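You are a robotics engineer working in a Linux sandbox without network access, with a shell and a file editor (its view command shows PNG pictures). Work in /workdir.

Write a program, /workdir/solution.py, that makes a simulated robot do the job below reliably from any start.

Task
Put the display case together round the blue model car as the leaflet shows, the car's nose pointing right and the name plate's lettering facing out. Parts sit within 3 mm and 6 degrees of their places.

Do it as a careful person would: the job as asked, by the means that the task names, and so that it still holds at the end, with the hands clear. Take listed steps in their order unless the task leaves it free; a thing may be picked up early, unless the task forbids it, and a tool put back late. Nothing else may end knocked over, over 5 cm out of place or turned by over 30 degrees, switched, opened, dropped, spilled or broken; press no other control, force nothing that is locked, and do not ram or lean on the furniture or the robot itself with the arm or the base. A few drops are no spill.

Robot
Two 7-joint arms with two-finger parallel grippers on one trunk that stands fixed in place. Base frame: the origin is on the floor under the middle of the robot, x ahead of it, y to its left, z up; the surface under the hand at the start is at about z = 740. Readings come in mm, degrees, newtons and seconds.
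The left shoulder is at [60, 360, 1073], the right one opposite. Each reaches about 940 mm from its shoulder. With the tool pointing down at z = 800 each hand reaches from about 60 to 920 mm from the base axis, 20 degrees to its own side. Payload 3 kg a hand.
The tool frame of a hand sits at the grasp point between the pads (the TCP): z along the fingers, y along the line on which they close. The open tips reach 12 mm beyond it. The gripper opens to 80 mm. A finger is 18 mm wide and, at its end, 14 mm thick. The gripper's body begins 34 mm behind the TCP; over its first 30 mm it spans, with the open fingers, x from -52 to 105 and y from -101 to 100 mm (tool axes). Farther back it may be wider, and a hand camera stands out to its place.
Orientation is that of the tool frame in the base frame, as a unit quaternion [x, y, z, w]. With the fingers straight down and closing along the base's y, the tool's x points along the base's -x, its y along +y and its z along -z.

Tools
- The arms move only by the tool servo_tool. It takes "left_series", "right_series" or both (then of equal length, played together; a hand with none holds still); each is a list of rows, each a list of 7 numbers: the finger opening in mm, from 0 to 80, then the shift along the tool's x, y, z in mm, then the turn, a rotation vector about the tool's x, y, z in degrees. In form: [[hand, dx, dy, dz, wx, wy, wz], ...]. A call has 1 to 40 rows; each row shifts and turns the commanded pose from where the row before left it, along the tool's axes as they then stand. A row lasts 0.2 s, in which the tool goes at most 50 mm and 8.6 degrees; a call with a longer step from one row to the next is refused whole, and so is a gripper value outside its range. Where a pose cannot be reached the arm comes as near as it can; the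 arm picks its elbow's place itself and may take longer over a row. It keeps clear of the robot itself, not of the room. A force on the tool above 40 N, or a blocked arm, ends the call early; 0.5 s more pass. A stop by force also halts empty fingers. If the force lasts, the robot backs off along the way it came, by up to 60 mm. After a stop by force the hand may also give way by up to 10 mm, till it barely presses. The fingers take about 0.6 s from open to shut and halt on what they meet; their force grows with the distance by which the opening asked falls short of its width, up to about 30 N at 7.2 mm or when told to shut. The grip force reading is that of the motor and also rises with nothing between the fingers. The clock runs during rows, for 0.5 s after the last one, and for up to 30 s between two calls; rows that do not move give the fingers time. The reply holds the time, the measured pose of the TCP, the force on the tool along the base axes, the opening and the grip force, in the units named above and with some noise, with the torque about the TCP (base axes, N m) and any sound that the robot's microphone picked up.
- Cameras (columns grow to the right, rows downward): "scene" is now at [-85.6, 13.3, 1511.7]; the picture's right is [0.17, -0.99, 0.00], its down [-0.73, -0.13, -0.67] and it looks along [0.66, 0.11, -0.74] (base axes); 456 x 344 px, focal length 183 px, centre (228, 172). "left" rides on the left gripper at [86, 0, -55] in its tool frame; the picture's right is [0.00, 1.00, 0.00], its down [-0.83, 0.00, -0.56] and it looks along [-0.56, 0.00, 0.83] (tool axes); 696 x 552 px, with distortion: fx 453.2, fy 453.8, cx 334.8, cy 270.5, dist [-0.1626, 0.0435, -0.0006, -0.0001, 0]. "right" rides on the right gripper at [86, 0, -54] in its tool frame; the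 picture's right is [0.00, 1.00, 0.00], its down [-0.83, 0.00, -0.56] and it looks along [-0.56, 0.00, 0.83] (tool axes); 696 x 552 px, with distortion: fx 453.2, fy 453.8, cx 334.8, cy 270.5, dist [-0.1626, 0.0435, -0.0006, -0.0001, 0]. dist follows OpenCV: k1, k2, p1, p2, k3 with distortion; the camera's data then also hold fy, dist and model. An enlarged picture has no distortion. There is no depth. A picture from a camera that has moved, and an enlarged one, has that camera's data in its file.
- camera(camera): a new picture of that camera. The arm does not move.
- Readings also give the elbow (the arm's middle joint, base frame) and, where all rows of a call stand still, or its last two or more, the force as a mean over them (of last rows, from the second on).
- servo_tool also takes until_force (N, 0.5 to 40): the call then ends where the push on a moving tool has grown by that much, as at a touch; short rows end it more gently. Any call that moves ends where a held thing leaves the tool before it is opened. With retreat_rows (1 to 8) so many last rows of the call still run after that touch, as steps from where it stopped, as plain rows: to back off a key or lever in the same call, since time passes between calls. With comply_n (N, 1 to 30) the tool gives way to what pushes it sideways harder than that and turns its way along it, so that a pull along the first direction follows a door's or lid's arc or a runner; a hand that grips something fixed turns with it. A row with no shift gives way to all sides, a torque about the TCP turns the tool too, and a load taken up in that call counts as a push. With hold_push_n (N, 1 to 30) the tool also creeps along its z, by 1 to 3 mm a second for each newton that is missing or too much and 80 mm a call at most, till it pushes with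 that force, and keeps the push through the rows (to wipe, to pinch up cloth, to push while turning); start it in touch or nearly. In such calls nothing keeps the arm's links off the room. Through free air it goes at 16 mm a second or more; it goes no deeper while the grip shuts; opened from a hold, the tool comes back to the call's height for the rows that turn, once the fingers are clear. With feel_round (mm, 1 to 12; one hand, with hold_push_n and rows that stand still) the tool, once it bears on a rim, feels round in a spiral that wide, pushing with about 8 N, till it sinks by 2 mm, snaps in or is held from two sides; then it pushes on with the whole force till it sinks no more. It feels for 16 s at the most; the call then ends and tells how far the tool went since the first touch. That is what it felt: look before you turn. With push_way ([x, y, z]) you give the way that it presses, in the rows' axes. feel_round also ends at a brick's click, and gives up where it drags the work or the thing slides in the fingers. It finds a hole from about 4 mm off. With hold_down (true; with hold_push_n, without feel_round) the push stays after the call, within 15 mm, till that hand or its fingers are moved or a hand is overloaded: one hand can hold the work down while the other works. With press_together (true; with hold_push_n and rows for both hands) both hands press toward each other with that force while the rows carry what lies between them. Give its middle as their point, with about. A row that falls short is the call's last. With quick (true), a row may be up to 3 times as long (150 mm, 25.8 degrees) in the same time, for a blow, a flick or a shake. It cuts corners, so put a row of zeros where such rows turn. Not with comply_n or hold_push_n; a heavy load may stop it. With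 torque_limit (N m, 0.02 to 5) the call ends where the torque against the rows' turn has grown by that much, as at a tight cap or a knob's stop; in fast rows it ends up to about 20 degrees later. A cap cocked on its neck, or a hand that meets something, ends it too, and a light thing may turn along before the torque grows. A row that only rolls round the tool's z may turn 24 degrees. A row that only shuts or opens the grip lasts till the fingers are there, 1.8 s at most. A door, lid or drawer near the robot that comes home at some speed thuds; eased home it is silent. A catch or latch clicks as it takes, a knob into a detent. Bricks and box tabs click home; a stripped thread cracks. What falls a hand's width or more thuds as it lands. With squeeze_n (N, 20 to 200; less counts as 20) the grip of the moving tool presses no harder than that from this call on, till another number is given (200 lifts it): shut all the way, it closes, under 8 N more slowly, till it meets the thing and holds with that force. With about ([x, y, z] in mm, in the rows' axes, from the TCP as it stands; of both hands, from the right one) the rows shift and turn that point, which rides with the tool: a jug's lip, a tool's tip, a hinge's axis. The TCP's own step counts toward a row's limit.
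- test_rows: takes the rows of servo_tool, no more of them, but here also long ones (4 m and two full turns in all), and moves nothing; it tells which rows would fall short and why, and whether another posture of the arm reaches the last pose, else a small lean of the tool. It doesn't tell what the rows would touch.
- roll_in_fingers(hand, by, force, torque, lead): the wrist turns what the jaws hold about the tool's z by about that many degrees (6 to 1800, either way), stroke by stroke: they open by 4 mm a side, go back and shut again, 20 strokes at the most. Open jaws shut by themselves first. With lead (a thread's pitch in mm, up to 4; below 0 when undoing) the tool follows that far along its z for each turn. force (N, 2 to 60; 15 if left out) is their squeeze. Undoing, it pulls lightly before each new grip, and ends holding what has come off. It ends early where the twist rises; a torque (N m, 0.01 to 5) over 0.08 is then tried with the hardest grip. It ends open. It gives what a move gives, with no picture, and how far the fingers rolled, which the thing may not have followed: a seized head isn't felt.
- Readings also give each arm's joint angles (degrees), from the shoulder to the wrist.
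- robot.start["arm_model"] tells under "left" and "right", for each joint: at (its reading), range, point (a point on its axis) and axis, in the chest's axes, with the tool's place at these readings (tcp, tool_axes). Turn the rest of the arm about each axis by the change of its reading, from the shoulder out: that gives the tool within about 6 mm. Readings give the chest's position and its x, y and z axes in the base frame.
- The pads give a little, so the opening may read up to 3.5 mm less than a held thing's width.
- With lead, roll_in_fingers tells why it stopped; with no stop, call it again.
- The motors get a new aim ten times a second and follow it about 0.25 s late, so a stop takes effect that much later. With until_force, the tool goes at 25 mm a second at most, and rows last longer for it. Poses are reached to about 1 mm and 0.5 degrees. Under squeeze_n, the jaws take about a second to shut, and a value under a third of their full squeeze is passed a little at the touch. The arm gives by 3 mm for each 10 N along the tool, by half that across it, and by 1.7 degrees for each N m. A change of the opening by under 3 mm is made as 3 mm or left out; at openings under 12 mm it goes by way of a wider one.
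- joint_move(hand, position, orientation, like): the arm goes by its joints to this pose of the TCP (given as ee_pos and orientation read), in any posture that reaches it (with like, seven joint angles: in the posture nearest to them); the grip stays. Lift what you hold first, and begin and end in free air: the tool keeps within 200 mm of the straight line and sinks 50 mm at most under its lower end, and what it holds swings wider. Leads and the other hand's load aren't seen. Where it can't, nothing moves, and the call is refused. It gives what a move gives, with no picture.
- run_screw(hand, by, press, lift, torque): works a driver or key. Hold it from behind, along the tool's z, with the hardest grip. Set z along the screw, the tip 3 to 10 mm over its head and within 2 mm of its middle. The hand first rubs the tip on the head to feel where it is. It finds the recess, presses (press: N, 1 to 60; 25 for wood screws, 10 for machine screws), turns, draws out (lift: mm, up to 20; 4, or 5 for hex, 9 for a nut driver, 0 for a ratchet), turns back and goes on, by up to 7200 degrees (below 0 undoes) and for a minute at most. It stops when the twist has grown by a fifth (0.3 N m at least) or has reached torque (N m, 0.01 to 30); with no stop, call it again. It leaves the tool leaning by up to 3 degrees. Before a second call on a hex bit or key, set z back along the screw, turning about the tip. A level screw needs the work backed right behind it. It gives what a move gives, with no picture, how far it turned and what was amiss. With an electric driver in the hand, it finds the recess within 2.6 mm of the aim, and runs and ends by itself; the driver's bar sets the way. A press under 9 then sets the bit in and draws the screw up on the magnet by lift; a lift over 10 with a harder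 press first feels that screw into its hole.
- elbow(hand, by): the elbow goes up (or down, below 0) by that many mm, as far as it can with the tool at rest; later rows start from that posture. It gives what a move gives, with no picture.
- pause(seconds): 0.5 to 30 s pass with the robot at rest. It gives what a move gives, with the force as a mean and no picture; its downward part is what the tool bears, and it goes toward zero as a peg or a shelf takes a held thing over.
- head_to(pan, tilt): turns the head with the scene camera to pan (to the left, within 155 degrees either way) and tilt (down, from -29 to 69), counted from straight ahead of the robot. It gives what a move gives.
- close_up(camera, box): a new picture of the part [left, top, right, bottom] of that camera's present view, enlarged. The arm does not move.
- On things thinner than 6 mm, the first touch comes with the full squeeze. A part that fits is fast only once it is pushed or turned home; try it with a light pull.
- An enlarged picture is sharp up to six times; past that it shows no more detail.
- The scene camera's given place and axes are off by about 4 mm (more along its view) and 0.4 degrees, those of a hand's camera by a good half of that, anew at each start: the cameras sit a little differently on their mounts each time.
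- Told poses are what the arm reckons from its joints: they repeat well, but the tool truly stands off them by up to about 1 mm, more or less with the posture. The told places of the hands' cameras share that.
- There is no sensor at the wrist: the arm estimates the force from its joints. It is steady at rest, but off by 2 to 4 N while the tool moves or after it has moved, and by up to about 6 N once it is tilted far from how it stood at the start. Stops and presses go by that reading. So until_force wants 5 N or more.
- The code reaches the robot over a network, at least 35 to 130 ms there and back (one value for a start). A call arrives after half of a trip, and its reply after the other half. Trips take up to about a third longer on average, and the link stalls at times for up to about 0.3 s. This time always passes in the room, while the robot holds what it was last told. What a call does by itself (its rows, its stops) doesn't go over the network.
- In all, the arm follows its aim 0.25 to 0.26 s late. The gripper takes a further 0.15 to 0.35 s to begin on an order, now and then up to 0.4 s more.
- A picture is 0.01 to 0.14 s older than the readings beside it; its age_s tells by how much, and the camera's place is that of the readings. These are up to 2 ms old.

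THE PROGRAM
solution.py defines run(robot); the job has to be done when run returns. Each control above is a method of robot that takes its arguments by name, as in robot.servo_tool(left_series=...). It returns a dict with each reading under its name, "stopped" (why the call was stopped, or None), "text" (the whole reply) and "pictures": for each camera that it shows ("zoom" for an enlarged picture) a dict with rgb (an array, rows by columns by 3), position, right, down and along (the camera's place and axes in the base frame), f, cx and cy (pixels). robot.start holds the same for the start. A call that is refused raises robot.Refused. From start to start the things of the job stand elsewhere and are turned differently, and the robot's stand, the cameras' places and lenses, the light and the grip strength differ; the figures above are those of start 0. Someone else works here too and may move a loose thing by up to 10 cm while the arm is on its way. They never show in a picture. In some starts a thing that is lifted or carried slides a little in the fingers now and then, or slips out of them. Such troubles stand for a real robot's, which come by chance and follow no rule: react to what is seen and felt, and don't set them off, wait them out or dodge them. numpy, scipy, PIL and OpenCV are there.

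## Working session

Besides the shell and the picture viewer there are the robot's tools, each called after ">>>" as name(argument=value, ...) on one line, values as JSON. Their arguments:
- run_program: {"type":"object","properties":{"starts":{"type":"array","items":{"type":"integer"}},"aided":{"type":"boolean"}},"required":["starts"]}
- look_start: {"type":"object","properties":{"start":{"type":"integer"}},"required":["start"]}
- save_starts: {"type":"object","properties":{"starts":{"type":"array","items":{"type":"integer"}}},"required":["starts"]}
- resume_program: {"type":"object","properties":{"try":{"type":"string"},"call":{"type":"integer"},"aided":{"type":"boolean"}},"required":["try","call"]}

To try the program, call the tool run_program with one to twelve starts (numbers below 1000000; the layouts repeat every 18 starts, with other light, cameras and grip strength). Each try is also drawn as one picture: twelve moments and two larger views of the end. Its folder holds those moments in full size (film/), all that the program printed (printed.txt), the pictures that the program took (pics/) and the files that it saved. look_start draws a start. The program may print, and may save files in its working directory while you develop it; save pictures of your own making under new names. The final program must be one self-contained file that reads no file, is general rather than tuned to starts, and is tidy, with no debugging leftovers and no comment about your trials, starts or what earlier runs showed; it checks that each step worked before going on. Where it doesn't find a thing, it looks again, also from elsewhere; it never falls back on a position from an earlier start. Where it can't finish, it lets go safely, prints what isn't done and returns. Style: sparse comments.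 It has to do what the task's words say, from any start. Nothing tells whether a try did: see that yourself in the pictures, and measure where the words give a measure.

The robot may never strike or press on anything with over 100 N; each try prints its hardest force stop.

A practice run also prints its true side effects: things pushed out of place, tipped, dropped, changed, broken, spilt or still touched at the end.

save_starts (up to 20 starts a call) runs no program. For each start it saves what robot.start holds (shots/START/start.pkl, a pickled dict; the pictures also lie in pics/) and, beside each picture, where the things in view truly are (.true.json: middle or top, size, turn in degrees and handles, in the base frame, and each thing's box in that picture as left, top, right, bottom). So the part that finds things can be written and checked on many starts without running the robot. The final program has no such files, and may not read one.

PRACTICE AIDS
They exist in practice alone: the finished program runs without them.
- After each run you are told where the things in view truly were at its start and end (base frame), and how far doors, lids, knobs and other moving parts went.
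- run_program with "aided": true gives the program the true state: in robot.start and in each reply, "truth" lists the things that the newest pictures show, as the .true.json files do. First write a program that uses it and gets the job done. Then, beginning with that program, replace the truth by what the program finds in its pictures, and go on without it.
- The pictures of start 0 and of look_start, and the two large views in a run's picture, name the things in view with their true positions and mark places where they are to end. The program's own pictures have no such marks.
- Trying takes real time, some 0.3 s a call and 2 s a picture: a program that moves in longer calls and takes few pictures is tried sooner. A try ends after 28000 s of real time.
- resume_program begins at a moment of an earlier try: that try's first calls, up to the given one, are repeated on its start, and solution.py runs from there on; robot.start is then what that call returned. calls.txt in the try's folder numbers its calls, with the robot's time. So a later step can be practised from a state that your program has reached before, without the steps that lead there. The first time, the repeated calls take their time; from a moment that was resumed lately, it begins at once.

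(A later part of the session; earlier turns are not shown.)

>>> run_program(starts=[48,49,50,51,52,53,54,55,56,57,58,59])

```text
start 48: the program ran to its end; ended at 588 s after 446 calls; force stops 0; side effects: none; picture: runs/049_start48/film.png
truly, at the start (base frame, mm): slotted corner post middle [715.0, 105.0, 793.0], turned -90.0 degrees; slotted corner post middle [715.0, 55.0, 793.0], turned -90.0 degrees; slotted corner post middle [715.0, 5.0, 793.0], turned -90.0 degrees; slotted corner post middle [715.0, -45.0, 793.0], turned -90.0 degrees; blue model car middle [529.0, -310.0, 774.0], turned -146.0 degrees; long clear pane middle [590.0, -160.0, 784.0], turned 0.0 degrees; long clear pane middle [590.0, -200.0, 784.0], turned 0.0 degrees; short clear pane middle [702.0, 200.0, 784.0], turned 0.0 degrees; short clear pane middle [702.0, 160.0, 784.0], turned 0.0 degrees; clear case lid middle [616.0, 379.0, 765.0], turned 9.0 degrees; name plate middle [465.0, 238.0, 759.0], turned -176.0 degrees; case plinth middle [557.0, 15.0, 765.0], turned -90.0 degrees; display case project board middle [610.0, 5.0, 754.0], turned -90.0 degrees; display case leaflet middle [922.0, -38.0, 873.0], turned -96.0 degrees
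truly, at the end (base frame, mm): slotted corner post middle [621.0, 125.0, 797.0], turned 0.0 degrees; slotted corner post middle [513.0, 125.0, 797.0], turned 0.0 degrees; slotted corner post middle [513.0, -95.0, 797.0], turned -90.0 degrees; slotted corner post middle [621.0, -95.0, 797.0], turned 180.0 degrees; blue model car middle [567.0, 15.0, 796.0], turned -90.0 degrees; long clear pane middle [621.0, 15.0, 806.0], turned 90.0 degrees; long clear pane middle [513.0, 15.0, 806.0], turned 90.0 degrees; short clear pane middle [567.0, 125.0, 806.0], turned 0.0 degrees; short clear pane middle [568.0, -95.0, 806.0], turned 0.0 degrees; clear case lid middle [568.0, 15.0, 849.0], turned 90.0 degrees; name plate middle [489.0, 15.0, 781.0], turned -90.0 degrees
The display case is complete.

start 49: the program ran to its end; ended at 563 s after 454 calls; force stops 0; side effects: none; picture: runs/049_start49/film.png
truly, at the start (base frame, mm): slotted corner post middle [765.0, 155.0, 793.0], turned -90.0 degrees; slotted corner post middle [765.0, 105.0, 793.0], turned -90.0 degrees; slotted corner post middle [765.0, 55.0, 793.0], turned -90.0 degrees; slotted corner post middle [765.0, 5.0, 793.0], turned -90.0 degrees; blue model car middle [620.0, -302.0, 770.0], turned -165.0 degrees; long clear pane middle [640.0, -110.0, 784.0], turned 0.0 degrees; long clear pane middle [640.0, -150.0, 784.0], turned 0.0 degrees; short clear pane middle [752.0, 250.0, 784.0], turned 0.0 degrees; short clear pane middle [752.0, 210.0, 784.0], turned 0.0 degrees; clear case lid middle [688.0, 402.0, 766.0], turned 2.0 degrees; name plate middle [519.0, 229.0, 759.0], turned 171.0 degrees; case plinth middle [607.0, 65.0, 765.0], turned -90.0 degrees; display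 case project board middle [660.0, 55.0, 754.0], turned -90.0 degrees
truly, at the end (base frame, mm): slotted corner post middle [671.0, 175.0, 797.0], turned 0.0 degrees; slotted corner post middle [563.0, 175.0, 797.0], turned 0.0 degrees; slotted corner post middle [563.0, -45.0, 797.0], turned -90.0 degrees; slotted corner post middle [671.0, -45.0, 797.0], turned 0.0 degrees; blue model car middle [617.0, 65.0, 796.0], turned -90.0 degrees; long clear pane middle [671.0, 65.0, 806.0], turned 90.0 degrees; long clear pane middle [563.0, 65.0, 806.0], turned 90.0 degrees; short clear pane middle [618.0, 176.0, 806.0], turned 0.0 degrees; short clear pane middle [617.0, -45.0, 806.0], turned 0.0 degrees; clear case lid middle [617.0, 65.0, 849.0], turned -90.0 degrees; name plate middle [539.0, 65.0, 781.0], turned -90.0 degrees
The display case is complete.

start 50: the program ran to its end; ended at 814 s after 600 calls; force stops 0; side effects: none; picture: runs/049_start50/film.png
truly, at the start (base frame, mm): slotted corner post middle [815.0, 205.0, 793.0], turned -90.0 degrees; slotted corner post middle [815.0, 155.0, 793.0], turned -90.0 degrees; slotted corner post middle [815.0, 105.0, 793.0], turned -90.0 degrees; slotted corner post middle [815.0, 55.0, 793.0], turned -90.0 degrees; blue model car middle [761.0, -249.0, 769.0], turned 67.0 degrees; long clear pane middle [690.0, -60.0, 784.0], turned 0.0 degrees; long clear pane middle [690.0, -100.0, 784.0], turned 0.0 degrees; short clear pane middle [802.0, 300.0, 784.0], turned 0.0 degrees; short clear pane middle [802.0, 260.0, 784.0], turned 0.0 degrees; clear case lid middle [695.0, 418.0, 766.0], turned 6.0 degrees; name plate middle [640.0, 283.0, 759.0], turned 0.0 degrees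; case plinth middle [657.0, 115.0, 765.0], turned -90.0 degrees; display case project board middle [710.0, 105.0, 754.0], turned -90.0 degrees
truly, at the end (base frame, mm): slotted corner post middle [721.0, 225.0, 797.0], turned -90.0 degrees; slotted corner post middle [613.0, 5.0, 797.0], turned -90.0 degrees; slotted corner post middle [721.0, 5.0, 797.0], turned -90.0 degrees; blue model car middle [668.0, 114.0, 796.0], turned -90.0 degrees; long clear pane middle [721.0, 115.0, 806.0], turned -90.0 degrees; long clear pane middle [613.0, 115.0, 806.0], turned 90.0 degrees; short clear pane middle [667.0, 225.0, 806.0], turned 0.0 degrees; short clear pane middle [667.0, 5.0, 806.0], turned 0.0 degrees; clear case lid middle [668.0, 115.0, 849.0], turned 90.0 degrees; name plate middle [589.0, 116.0, 781.0], turned -89.0 degrees
the name plate is not where it was
The display case is complete.

start 51: the program ran to its end; ended at 617 s after 499 calls; force stops 0; side effects: none; picture: runs/049_start51/film.png
truly, at the start (base frame, mm): slotted corner post middle [815.0, 155.0, 793.0], turned -90.0 degrees; slotted corner post middle [815.0, 105.0, 793.0], turned -90.0 degrees; slotted corner post middle [815.0, 55.0, 793.0], turned -90.0 degrees; slotted corner post middle [815.0, 5.0, 793.0], turned -90.0 degrees; blue model car middle [690.0, -235.0, 774.0], turned 0.0 degrees; long clear pane middle [690.0, -110.0, 784.0], turned 0.0 degrees; long clear pane middle [690.0, -150.0, 784.0], turned 0.0 degrees; short clear pane middle [802.0, 250.0, 784.0], turned 0.0 degrees; short clear pane middle [802.0, 210.0, 784.0], turned 0.0 degrees; clear case lid middle [639.0, 336.0, 766.0], turned 3.0 degrees; name plate middle [581.0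, 231.0, 759.0], turned -6.0 degrees; case plinth middle [657.0, 65.0, 765.0], turned -90.0 degrees; display case project board middle [710.0, 55.0, 754.0], turned -90.0 degrees
truly, at the end (base frame, mm): slotted corner post middle [721.0, 175.0, 797.0], turned -90.0 degrees; slotted corner post middle [613.0, 175.0, 797.0], turned -90.0 degrees; slotted corner post middle [613.0, -45.0, 797.0], turned -90.0 degrees; slotted corner post middle [721.0, -45.0, 797.0], turned -90.0 degrees; blue model car middle [668.0, 65.0, 796.0], turned -90.0 degrees; long clear pane middle [721.0, 65.0, 806.0], turned 90.0 degrees; long clear pane middle [613.0, 65.0, 806.0], turned 90.0 degrees; short clear pane middle [667.0, 175.0, 806.0], turned 0.0 degrees; short clear pane middle [668.0, -46.0, 806.0], turned 0.0 degrees; clear case lid middle [668.0, 65.0, 849.0], turned 90.0 degrees; name plate middle [589.0, 65.0, 781.0], turned -90.0 degrees
The display case is complete.

start 52: the program ran to its end; ended at 799 s after 584 calls; force stops 0; side effects: none; picture: runs/049_start52/film.png
truly, at the start (base frame, mm): slotted corner post middle [665.0, 205.0, 793.0], turned -90.0 degrees; slotted corner post middle [665.0, 155.0, 793.0], turned -90.0 degrees; slotted corner post middle [665.0, 105.0, 793.0], turned -90.0 degrees; slotted corner post middle [665.0, 55.0, 793.0], turned -90.0 degrees; blue model car middle [606.0, -237.0, 769.0], turned -95.0 degrees; long clear pane middle [540.0, -60.0, 784.0], turned 0.0 degrees; long clear pane middle [540.0, -100.0, 784.0], turned 0.0 degrees; short clear pane middle [652.0, 300.0, 784.0], turned 0.0 degrees; short clear pane middle [652.0, 260.0, 784.0], turned 0.0 degrees; clear case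 lid middle [449.0, 438.0, 765.0], turned -10.0 degrees; name plate middle [383.0, 225.0, 746.0], turned 86.0 degrees; case plinth middle [507.0, 115.0, 765.0], turned -90.0 degrees; display case project board middle [560.0, 105.0, 754.0], turned -90.0 degrees; display case leaflet middle [867.0, 197.0, 873.0], turned -87.0 degrees
truly, at the end (base frame, mm): slotted corner post middle [571.0, 225.0, 797.0], turned 0.0 degrees; slotted corner post middle [463.0, 225.0, 797.0], turned 0.0 degrees; slotted corner post middle [463.0, 5.0, 797.0], turned -90.0 degrees; slotted corner post middle [571.0, 5.0, 797.0], turned -90.0 degrees; blue model car middle [518.0, 116.0, 796.0], turned -90.0 degrees; long clear pane middle [571.0, 115.0, 806.0], turned -90.0 degrees; long clear pane middle [463.0, 115.0, 806.0], turned 90.0 degrees; short clear pane middle [517.0, 225.0, 806.0], turned 0.0 degrees; short clear pane middle [517.0, 5.0, 806.0], turned 0.0 degrees; clear case lid middle [517.0, 115.0, 849.0], turned -90.0 degrees; name plate middle [439.0, 115.0, 781.0], turned -90.0 degrees; folded blue t-shirt middle [660.0, 803.0, 771.0], turned -89.0 degrees; folded blue t-shirt middle [663.0, 807.0, 750.0], turned -91.0 degrees
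the name plate is not where it was
the left hand cannot reach far enough
the left hand cannot reach far enough
the name plate did not go home
the name plate did not go home
The display case is complete.

start 53: the program ran to its end; ended at 650 s after 483 calls; force stops 0; side effects: none; picture: runs/049_start53/film.png
truly, at the start (base frame, mm): slotted corner post middle [715.0, 205.0, 793.0], turned -90.0 degrees; slotted corner post middle [715.0, 155.0, 793.0], turned -90.0 degrees; slotted corner post middle [715.0, 105.0, 793.0], turned -90.0 degrees; slotted corner post middle [715.0, 55.0, 793.0], turned -90.0 degrees; blue model car middle [616.0, -243.0, 774.0], turned -155.0 degrees; long clear pane middle [590.0, -60.0, 784.0], turned 0.0 degrees; long clear pane middle [590.0, -100.0, 784.0], turned 0.0 degrees; short clear pane middle [702.0, 300.0, 784.0], turned 0.0 degrees; short clear pane middle [702.0, 260.0, 784.0], turned 0.0 degrees; clear case lid middle [640.0, 453.0, 766.0], turned -150.0 degrees; name plate middle [540.0, 283.0, 759.0], turned 0.0 degrees; case plinth middle [557.0, 115.0, 765.0], turned -90.0 degrees; display case project board middle [610.0, 105.0, 754.0], turned -90.0 degrees; display case leaflet middle [894.0, 50.0, 873.0], turned -90.0 degrees
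truly, at the end (base frame, mm): slotted corner post middle [621.0, 225.0, 797.0], turned 0.0 degrees; slotted corner post middle [513.0, 225.0, 797.0], turned 0.0 degrees; slotted corner post middle [513.0, 5.0, 797.0], turned -90.0 degrees; slotted corner post middle [621.0, 5.0, 797.0], turned 0.0 degrees; blue model car middle [567.0, 114.0, 796.0], turned -90.0 degrees; long clear pane middle [621.0, 115.0, 806.0], turned -90.0 degrees; long clear pane middle [513.0, 115.0, 806.0], turned 90.0 degrees; short clear pane middle [567.0, 225.0, 806.0], turned 0.0 degrees; short clear pane middle [567.0, 5.0, 806.0], turned 0.0 degrees; clear case lid middle [567.0, 115.0, 849.0], turned -90.0 degrees; name plate middle [489.0, 115.0, 781.0], turned -90.0 degrees
the name plate is not where it was
The display case is complete.

start 54: the program ran to its end; ended at 600 s after 457 calls; force stops 0; side effects: none; picture: runs/049_start54/film.png
truly, at the start (base frame, mm): slotted corner post middle [665.0, 205.0, 793.0], turned -90.0 degrees; slotted corner post middle [665.0, 155.0, 793.0], turned -90.0 degrees; slotted corner post middle [665.0, 105.0, 793.0], turned -90.0 degrees; slotted corner post middle [665.0, 55.0, 793.0], turned -90.0 degrees; blue model car middle [540.0, -185.0, 774.0], turned 0.0 degrees; long clear pane middle [540.0, -60.0, 784.0], turned 0.0 degrees; long clear pane middle [540.0, -100.0, 784.0], turned 0.0 degrees; short clear pane middle [652.0, 300.0, 784.0], turned 0.0 degrees; short clear pane middle [652.0, 260.0, 784.0], turned 0.0 degrees; clear case lid middle [553.0, 445.0, 766.0], turned -138.0 degrees; name plate middle [490.0, 283.0, 759.0], turned 0.0 degrees; case plinth middle [507.0, 115.0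, 765.0], turned -90.0 degrees; display case project board middle [560.0, 105.0, 754.0], turned -90.0 degrees; display case leaflet middle [864.0, 159.0, 873.0], turned -81.0 degrees
truly, at the end (base frame, mm): slotted corner post middle [571.0, 225.0, 797.0], turned 0.0 degrees; slotted corner post middle [463.0, 225.0, 797.0], turned 0.0 degrees; slotted corner post middle [463.0, 5.0, 797.0], turned -90.0 degrees; slotted corner post middle [571.0, 5.0, 797.0], turned -90.0 degrees; blue model car middle [518.0, 114.0, 796.0], turned -90.0 degrees; long clear pane middle [571.0, 115.0, 806.0], turned -90.0 degrees; long clear pane middle [463.0, 115.0, 806.0], turned 90.0 degrees; short clear pane middle [517.0, 225.0, 806.0], turned 0.0 degrees; short clear pane middle [518.0, 5.0, 806.0], turned 0.0 degrees; clear case lid middle [518.0, 115.0, 849.0], turned -90.0 degrees; name plate middle [439.0, 115.0, 781.0], turned -91.0 degrees; folded blue t-shirt middle [660.0, 803.0, 771.0], turned -89.0 degrees; folded blue t-shirt middle [663.0, 807.0, 750.0], turned -91.0 degrees
The display case is complete.

start 55: the program ran to its end; ended at 592 s after 463 calls; force stops 0; side effects: none; picture: runs/049_start55/film.png
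truly, at the start (base frame, mm): slotted corner post middle [615.0, 205.0, 793.0], turned -90.0 degrees; slotted corner post middle [615.0, 155.0, 793.0], turned -90.0 degrees; slotted corner post middle [615.0, 105.0, 793.0], turned -90.0 degrees; slotted corner post middle [615.0, 55.0, 793.0], turned -90.0 degrees; blue model car middle [534.0, -262.0, 769.0], turned -133.0 degrees; long clear pane middle [490.0, -60.0, 784.0], turned 0.0 degrees; long clear pane middle [490.0, -100.0, 784.0], turned 0.0 degrees; short clear pane middle [602.0, 300.0, 784.0], turned 0.0 degrees; short clear pane middle [602.0, 260.0, 784.0], turned 0.0 degrees; clear case lid middle [569.0, 452.0, 766.0], turned 110.0 degrees; name plate middle [500.0, 285.0, 759.0], turned -2.0 degrees; case plinth middle [457.0, 115.0, 765.0], turned -90.0 degrees; display case project board middle [510.0, 105.0, 754.0], turned -90.0 degrees; display case leaflet middle [802.0, 25.0, 873.0], turned -90.0 degrees
truly, at the end (base frame, mm): slotted corner post middle [521.0, 225.0, 797.0], turned 0.0 degrees; slotted corner post middle [413.0, 225.0, 797.0], turned 0.0 degrees; slotted corner post middle [413.0, 5.0, 797.0], turned -90.0 degrees; slotted corner post middle [521.0, 5.0, 797.0], turned -90.0 degrees; blue model car middle [468.0, 115.0, 796.0], turned -90.0 degrees; long clear pane middle [522.0, 115.0, 806.0], turned 90.0 degrees; long clear pane middle [413.0, 115.0, 806.0], turned 90.0 degrees; short clear pane middle [468.0, 225.0, 806.0], turned 0.0 degrees; short clear pane middle [467.0, 5.0, 806.0], turned 0.0 degrees; clear case lid middle [467.0, 115.0, 849.0], turned 90.0 degrees; name plate middle [389.0, 115.0, 781.0], turned -90.0 degrees
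The display case is complete.

start 56: the program ran to its end; ended at 675 s after 520 calls; force stops 0; side effects: none; picture: runs/049_start56/film.png
truly, at the start (base frame, mm): slotted corner post middle [815.0, 205.0, 793.0], turned -90.0 degrees; slotted corner post middle [815.0, 155.0, 793.0], turned -90.0 degrees; slotted corner post middle [815.0, 105.0, 793.0], turned -90.0 degrees; slotted corner post middle [815.0, 55.0, 793.0], turned -90.0 degrees; blue model car middle [653.0, -257.0, 769.0], turned -113.0 degrees; long clear pane middle [690.0, -60.0, 784.0], turned 0.0 degrees; long clear pane middle [690.0, -100.0, 784.0], turned 0.0 degrees; short clear pane middle [802.0, 300.0, 784.0], turned 0.0 degrees; short clear pane middle [802.0, 260.0, 784.0], turned 0.0 degrees; clear case lid middle [644.0, 413.0, 766.0], turned -10.0 degrees; name plate middle [626.0, 276.0, 759.0], turned -9.0 degrees; case plinth middle [657.0, 115.0, 765.0], turned -90.0 degrees
truly, at the end (base frame, mm): slotted corner post middle [721.0, 225.0, 797.0], turned -89.0 degrees; slotted corner post middle [613.0, 225.0, 797.0], turned -90.0 degrees; slotted corner post middle [613.0, 5.0, 797.0], turned -90.0 degrees; slotted corner post middle [721.0, 5.0, 797.0], turned -90.0 degrees; blue model car middle [667.0, 115.0, 796.0], turned -90.0 degrees; long clear pane middle [721.0, 115.0, 806.0], turned -90.0 degrees; long clear pane middle [613.0, 115.0, 806.0], turned 90.0 degrees; short clear pane middle [667.0, 225.0, 806.0], turned 0.0 degrees; short clear pane middle [668.0, 5.0, 806.0], turned 0.0 degrees; clear case lid middle [668.0, 115.0, 849.0], turned -90.0 degrees; name plate middle [589.0, 115.0, 781.0], turned -90.0 degrees
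the name plate is not where it was
the corner post did not go home
The display case is complete.

start 57: the program ran to its end; ended at 701 s after 540 calls; force stops 0; side effects: none; picture: runs/049_start57/film.png
truly, at the start (base frame, mm): slotted corner post middle [765.0, 105.0, 793.0], turned -90.0 degrees; slotted corner post middle [765.0, 55.0, 793.0], turned -90.0 degrees; slotted corner post middle [765.0, 5.0, 793.0], turned -90.0 degrees; slotted corner post middle [765.0, -45.0, 793.0], turned -90.0 degrees; blue model car middle [696.0, -341.0, 769.0], turned -100.0 degrees; long clear pane middle [640.0, -160.0, 784.0], turned 0.0 degrees; long clear pane middle [640.0, -200.0, 784.0], turned 0.0 degrees; short clear pane middle [752.0, 200.0, 784.0], turned 0.0 degrees; short clear pane middle [752.0, 160.0, 784.0], turned 0.0 degrees; clear case lid middle [606.0, 366.0, 765.0], turned -19.0 degrees; name plate middle [590.0, 183.0, 759.0], turned 0.0 degrees; case plinth middle [607.0, 15.0, 765.0], turned -90.0 degrees; display case project board middle [660.0, 5.0, 754.0], turned -90.0 degrees
truly, at the end (base frame, mm): slotted corner post middle [671.0, 125.0, 797.0], turned 0.0 degrees; slotted corner post middle [563.0, 125.0, 797.0], turned 0.0 degrees; slotted corner post middle [563.0, -95.0, 797.0], turned -90.0 degrees; slotted corner post middle [671.0, -95.0, 797.0], turned -180.0 degrees; blue model car middle [617.0, 15.0, 796.0], turned -90.0 degrees; long clear pane middle [671.0, 16.0, 806.0], turned 90.0 degrees; long clear pane middle [563.0, 15.0, 806.0], turned 90.0 degrees; short clear pane middle [617.0, 125.0, 806.0], turned 0.0 degrees; short clear pane middle [617.0, -94.0, 806.0], turned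 0.0 degrees; clear case lid middle [617.0, 16.0, 849.0], turned -90.0 degrees; name plate middle [539.0, 15.0, 781.0], turned -90.0 degrees
the left arm fell short
The display case is complete.

start 58: the program ran to its end; ended at 1402 s after 1056 calls; force stops 0; side effects: none; picture: runs/049_start58/film.png
truly, at the start (base frame, mm): slotted corner post middle [765.0, 55.0, 793.0], turned -90.0 degrees; slotted corner post middle [765.0, 5.0, 793.0], turned -90.0 degrees; slotted corner post middle [765.0, -45.0, 793.0], turned -90.0 degrees; slotted corner post middle [765.0, -95.0, 793.0], turned -90.0 degrees; blue model car middle [648.0, -384.0, 769.0], turned -86.0 degrees; long clear pane middle [640.0, -210.0, 784.0], turned 0.0 degrees; long clear pane middle [640.0, -250.0, 784.0], turned 0.0 degrees; short clear pane middle [752.0, 150.0, 784.0], turned 0.0 degrees; short clear pane middle [752.0, 110.0, 784.0], turned 0.0 degrees; clear case lid middle [572.0, 316.0, 764.0], turned 165.0 degrees; name plate middle [553.0, 143.0, 759.0], turned -19.0 degrees; case plinth middle [607.0, -35.0, 765.0], turned -90.0 degrees; display case project board middle [660.0, -45.0, 754.0], turned -90.0 degrees
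truly, at the end (base frame, mm): slotted corner post middle [582.0, 70.0, 797.0], turned 176.0 degrees; slotted corner post middle [435.0, -167.0, 747.0], turned 94.0 degrees; slotted corner post middle [676.0, -157.0, 797.0], turned 176.0 degrees; blue model car middle [629.0, -43.0, 796.0], turned -94.0 degrees; long clear pane middle [683.0, -47.0, 806.0], turned 86.0 degrees; long clear pane middle [564.0, -149.0, 806.0], turned -4.0 degrees; short clear pane middle [663.0, 408.0, 774.0], turned 0.0 degrees; clear case lid middle [606.0, -472.0, 756.0], turned 180.0 degrees; name plate middle [547.0, 166.0, 759.0], turned -90.0 degrees
the short pane did not go home
the short pane does not sit in the fingers as thought
the lid did not go home
the lid did not go home
the lid did not go home
the lid did not go home
the lid did not go home
the lid did not go home
the lid did not go home
the lid did not go home
the lid did not go home
the lid did not go home
the lid did not go home
the lid did not go home
Stopped: the lid could not be brought to its place
Not done: lid, name plate

start 59: the program ran to its end; ended at 790 s after 601 calls; force stops 0; side effects: none; picture: runs/049_start59/film.png
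truly, at the start (base frame, mm): slotted corner post middle [815.0, 205.0, 793.0], turned -90.0 degrees; slotted corner post middle [815.0, 155.0, 793.0], turned -90.0 degrees; slotted corner post middle [815.0, 105.0, 793.0], turned -90.0 degrees; slotted corner post middle [815.0, 55.0, 793.0], turned -90.0 degrees; blue model car middle [724.0, -248.0, 769.0], turned 126.0 degrees; long clear pane middle [690.0, -60.0, 784.0], turned 0.0 degrees; long clear pane middle [690.0, -100.0, 784.0], turned 0.0 degrees; short clear pane middle [802.0, 300.0, 784.0], turned 0.0 degrees; short clear pane middle [802.0, 260.0, 784.0], turned 0.0 degrees; clear case lid middle [641.0, 467.0, 766.0], turned 103.0 degrees; name plate middle [640.0, 283.0, 759.0], turned 0.0 degrees; case plinth middle [657.0, 115.0, 765.0], turned -90.0 degrees; display case project board middle [710.0, 105.0, 754.0], turned -90.0 degrees
truly, at the end (base frame, mm): slotted corner post middle [721.0, 225.0, 797.0], turned 0.0 degrees; slotted corner post middle [613.0, 225.0, 797.0], turned -90.0 degrees; slotted corner post middle [613.0, 5.0, 797.0], turned -90.0 degrees; slotted corner post middle [721.0, 5.0, 797.0], turned -90.0 degrees; blue model car middle [668.0, 115.0, 796.0], turned -90.0 degrees; long clear pane middle [721.0, 115.0, 806.0], turned -90.0 degrees; long clear pane middle [613.0, 115.0, 806.0], turned 90.0 degrees; short clear pane middle [668.0, 225.0, 806.0], turned 0.0 degrees; short clear pane middle [667.0, 5.0, 806.0], turned 0.0 degrees; clear case lid middle [668.0, 115.0, 849.0], turned 90.0 degrees; name plate middle [589.0, 115.0, 781.0], turned -90.0 degrees
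the name plate is not where it was
the name plate slipped from the fingers
the long pane did not go home
The display case is complete.
```

```bash
cd /workdir; python ev.py 049_start58 170 | head -50
```

```text
== 049_start58 ['1401 #273 END elbow -434.20 cpu 172.69']
  301 #59 check 226 0.85 [ 0.54 -1.67 -0. 0.1 0.06 -0.15] 1.75
  465 #100 down True 9.26 [ 0.04 -0.14 9.26 0.31 0.09 -0.43] [2.6 0.6 1.6]
  468 #100 the short pane did not go home
  477 #101 anchor left 128 0.08 [-0.01 -2.28 0.01 0.09 -0.01 0.2 ] [0.86 0.72 1.09]
  477 #104 anchor right 929 0.09 [-1.02 -0.7 -0.07 0.05 0.22 -0.45] [0.2 0.52 0.69]
  477 #104 inspect short pane 200 [0.08 0.56 0.9 0.74] [-0.41 -0.45 2.73 0.31 2.82 0.22] [ 2.41 -3.63 -0.08] SLID
  481 #105 anchor left 134 0.11 [-3.03 -2.87 -0.75 0.01 -0.16 0.3 ] [0.87 0.42 1.26]
  481 #108 anchor right 948 0.13 [-1.33 -0.73 1.75 0.2 0.05 -0.21] [0.17 0.33 0.56]
  481 #108 inspect short pane 193 [0.3 0.41 0.83 0.62] [ 0.19 0.52 2.4 0.08 3. -0.15] [ 0.49 -1.7 -0.77] SLID
  484 #109 anchor left 143 0.09 [-1.38 -3.47 -0.35 0.04 -0.09 0.17] [0.89 0.4 1.28]
  484 #112 anchor right 984 0.15 [-1.62 -1.88 2.01 -0.15 0.17 -0.01] [0.16 0.33 0.55]
  484 #112 inspect short pane 216 [0.32 0.53 0.86 0.65] [-1.45 -1.04 1.72 0.08 2.59 0.16] [ 2.17 -1.65 -0.64] SLID
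  488 #113 anchor left 174 0.10 [ 0.38 -1.96 0.55 0.05 0.03 0.27] [0.78 0.36 0.95]
  488 #116 anchor right 909 0.12 [-1.59 -0.62 1.29 0.07 0.15 -0.12] [0.31 0.35 0.66]
  488 #116 inspect short pane 216 [0.31 0.51 0.97 0.77] [-1.76 -1. 2.02 0.21 2.64 0. ] [ 2.15 -1.66 -0.45] SLID
  491 #116 the short pane does not sit in the fingers as thought
  515 #117 anchor left 692 0.14 [ 2.98 2.79 -0.12 0.37 0.09 0.54] [0.15 0.15 0.37]
  581 #135 nudge short pane left [506.71 15.1 764.79 0. -0. 0. 0. ] [434.71 3.1 764.79 0. -0. 0. 0. ]
  630 #139 nudged [ 0.63 0.66 -1.38 0.36 -0.05 0.04] [1.4 0.4 0.5]
  688 #149 touch [-0.42 0.04 0.46 -0.03 0.21 -0.28]
  700 #149 meeting left [461.27 17.23 955.14 -45.76 15.65 0. 23.35] [418.73 -17.23 989.02 45.76 15.65 0. 171.65] [ 45. 7.3 -16.5 133.4 67.8 55.3 2.6] 8.07
  700 #150 anchor left 229 0.30 [-1.12 2.49 -1.63 0.06 0.03 -0.17] [0.56 0.87 0.97]
  796 #168 down True 2.96 [ 0.23 1.36 2.96 0.51 0.15 -0.1 ] [ 0.4 -0.1 1. ]
  800 #169 check 206 0.79 [ 0.19 0.59 3.42 0.15 3.17 -0.04] 3.48
  806 #170 check 477 0.76 [ 0.5 0.35 3.29 0.16 3.2 -0.04] 3.34
  810 #171 check 542 0.73 [0.72 0.22 3.6 0.26 3.36 0.01] 3.67
  886 #183 down True 2.97 [-0.54 1.14 2.97 0.52 0.28 0. ] [-0.2 -0.7 -1.6]
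  891 #184 check 213 0.78 [ 0.8 0.41 3.58 0.2 3.42 -0.31] 3.69
  898 #185 check 486 0.73 [ 1.16 0.2 3.63 0.22 3.53 -0.31] 3.82
  902 #186 check 543 0.71 [ 1.08 0.5 3.31 0.23 3.58 -0.39] 3.52
  965 #198 down True 3.24 [-0.87 0.55 3.24 0.18 0.27 0.1 ] [-1.6 -0.6 -1. ]
  966 #198 the lid did not go home
  973 #200 inspect lid 332 [0.62 0.65] [ 0.03 -0.02 -0.16 0.69 2.86 0. ] [-0.04 -0.12 -0.09] SLID
  984 #202 down True 3.77 [-0.46 0.96 3.77 0.38 0.05 0.13] [-0.8 -1.1 -0.6]
  986 #202 the lid did not go home
  994 #204 inspect lid 327 [0.54 0.62] [-0.09 0.19 0.54 0.15 3.24 -0.48] [ 0.19 -0.26 -0.31] SLID
  1008 #206 down True 3.42 [-0.61 0.55 3.42 0.15 0.16 0.09] [-2.4 -1.6 -2.3]
  1010 #206 the lid did not go home
  1019 #208 inspect lid 327 [0.55 0.66] [ 0.14 -0.19 0.05 0.11 3.18 -0.23] [-0.06 -0.22 -0.18] SLID
  1034 #210 down True 3.01 [-0.41 0.83 3.01 0.53 0.37 -0.01] [-1.1 -2.3 -2.7]
  1035 #210 the lid did not go home
  1044 #212 inspect lid 321 [0.63 0.67] [-0.17 0.36 -0.01 0.21 3.8 -0.36] [ 0.09 -0.15 -0.3 ] SLID
  1056 #214 down True 3.55 [-0.56 0.52 3.55 0.35 0.12 0. ] [-0.2 -1.7 -3.1]
  1057 #214 the lid did not go home
  1072 #216 inspect lid 348 [0.52 0.77] [-1.42 0.89 0.74 -0.2 3.02 0.46] [ 1.38 -0.28 1.18] SLID
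  1137 #226 down True 3.61 [-0.58 0.69 3.61 0.73 0.13 -0.09] [ 0.1 -2.6 -2.3]
  1139 #226 the lid did not go home
  1146 #228 inspect lid 335 [0.62 0.67] [ 0.12 -0.23 -0.42 0.64 3.28 0.26] [ 0.09 -0.08 0.04] SLID
  1157 #230 down True 3.76 [-0.82 0.64 3.76 0.28 0.28 -0.12] [-1.7 -2.4 -1.2]
```

```bash
cd /workdir && for s in 50 52 56 57 59; do python ev.py 049_start$s 150 | head -16; done
```

```text
== 049_start50 [' 814 #163 END elbow -374.00 cpu 73.04']
  206 #41 inspect post 177 [0.4 0.7] [ 5.93 -0.31 14.45 -0.19 0.07 -0.4 ] [ 0.13 -0.01 -0. ] SLID
  209 #43 inspect post 220 [0.67 0.66] [ 5.4 0.04 12.78 0.21 0.01 0.18] [0.02 0.07 0.21] SLID
  513 #105 anchor left 1253 0.62 [ 0.12 -4.55 -0.25 -0.24 -0.03 -0.41] [0.13 0.09 0.2 ]
  574 #119 anchor right 1032 0.61 [-1.42 4.29 2.97 0.63 0.14 0.18] [0.08 0.19 0.27]
  591 #123 down True -0.15 [ 1.71 -0.19 -0.15 -0.4 -0.42 0.18] [-1.1 3.1 1.4]
  630 #133 anchor right 762 0.66 [-1.76 3.96 2.03 0.19 0.03 0.15] [0.19 0.2 0.34]
  719 #151 the name plate is not where it was
  814 #163 The display case is complete.
== 049_start52 [' 799 #149 END elbow -367.00 cpu 95.42']
  69 #13 the name plate is not where it was
  131 #20 the left hand cannot reach far enough
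  146 #21 the name plate did not go home
  750 #145 anchor right 203 0.34 [-1.77 -1.18 -0.03 -0.03 -0.02 0.04] [0.35 0.51 1.1 ]
  799 #149 The display case is complete.
== 049_start56 [' 674 #146 END elbow -371.00 cpu 62.81']
  66 #12 the name plate is not where it was
  245 #50 inspect post 165 [0.6 0.41] [ 0.8 0.2 -0.39 0.05 -5.72 0.1 ] [-0.15 -0.17 -0.3 ] SLID
  252 #52 down True 16.56 [ 0.19 -0.09 16.56 0.09 -0.05 -0.24] [-0.5 -1. -0.7]
  253 #52 the post did not go home
  261 #54 inspect post 206 [0.47 0.56] [ 0.44 -0.53 -0.21 0.25 2.53 0.13] [ 0.64 -0. 0.23] SLID
  674 #146 The display case is complete.
== 049_start57 [' 700 #138 END elbow -446.00 cpu 55.37']
  619 #126 short left [518.14 69.19 911.6 0.02 -22.46 0. 0.13] [535.8 15.14 831.38 0.01 -22.5 0. 0.03] [ 46.1 27.4 -6. 104.7 157.8 -32.8 -121.5]
  624 #126 !! servo_tool left None ['left hand out of reach, approached as far as the arm can: row 3 (row 3: joint 5, 6 at its end (1 is at the shoulder
  626 #126 short left [506.69 103.41 933.91 -0.39 -20.37 -0. -0.06] [535.8 15.14 831.38 0.01 -22.5 0. 0.03] [ 44.2 21.1 -8.5 110.2 164.2 -32.7 -131.5]
  627 #126 !! servo_tool left None ['left hand out of reach, approached as far as the arm can: row 2 (row 2: joint 5, 6 at its end (1 is at the shoulder
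  627 #126 the left arm fell short
  634 #127 inspect name plate 95 [0.95] [ 0.58 0.26 4.38 -0.37 8.3 -0.23] [0. 0. 0.] SLID
  636 #128 inspect name plate 100 [0.92] [ 0.12 0.32 3.63 -0.34 7.97 -0.29] [0. 0. 0.] SLID
  638 #129 inspect name plate 100 [0.92] [-0.84 -0.17 0.94 0.07 5.68 0.13] [0. 0. 0.] SLID
  640 #130 inspect name plate 100 [0.91] [ 0.65 -0. -0.73 0.01 -5.78 -0.08] [0. 0. 0.] SLID
  700 #138 The display case is complete.
== 049_start59 [' 790 #170 END elbow -365.90 cpu 85.27']
  62 #13 the name plate is not where it was
  69 #15 nudge name plate left [700.96 269.5 779.61 0. -0. 0. 0. ] [676.96 281.5 779.61 0. -0. 0. 0. ]
  101 #19 nudged [-0.76 -0.9 -4.49 -0.18 0.05 0.29] [-0.5 0.7 -0.3]
  160 #29 !! servo_tool left stopped in row 7 (left hand): the held thing left the tool; the commanded pose is now the measured one [] [616.1 277.2 833.
  191 #34 FOUND name plate [-14. 158. -13.] tilt 0
  191 #34 plan name plate left 1.27 2.10
  393 #76 inspect post 211 [0.6 0.67] [ 4.98 0.09 11.94 -0.08 0.29 0.03] [-0.21 0.14 0.3 ] SLID
  560 #114 the long pane did not go home
  569 #118 inspect long pane 163 [0.75 0.63 0.65 0.72] [ 1.32 0.51 -1.06 -0.06 5.87 -0.06] [ 0.19 -0.45 0.52] SLID
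  745 #163 plan name plate right 1.70 4.10
  790 #170 The display case is complete.
```

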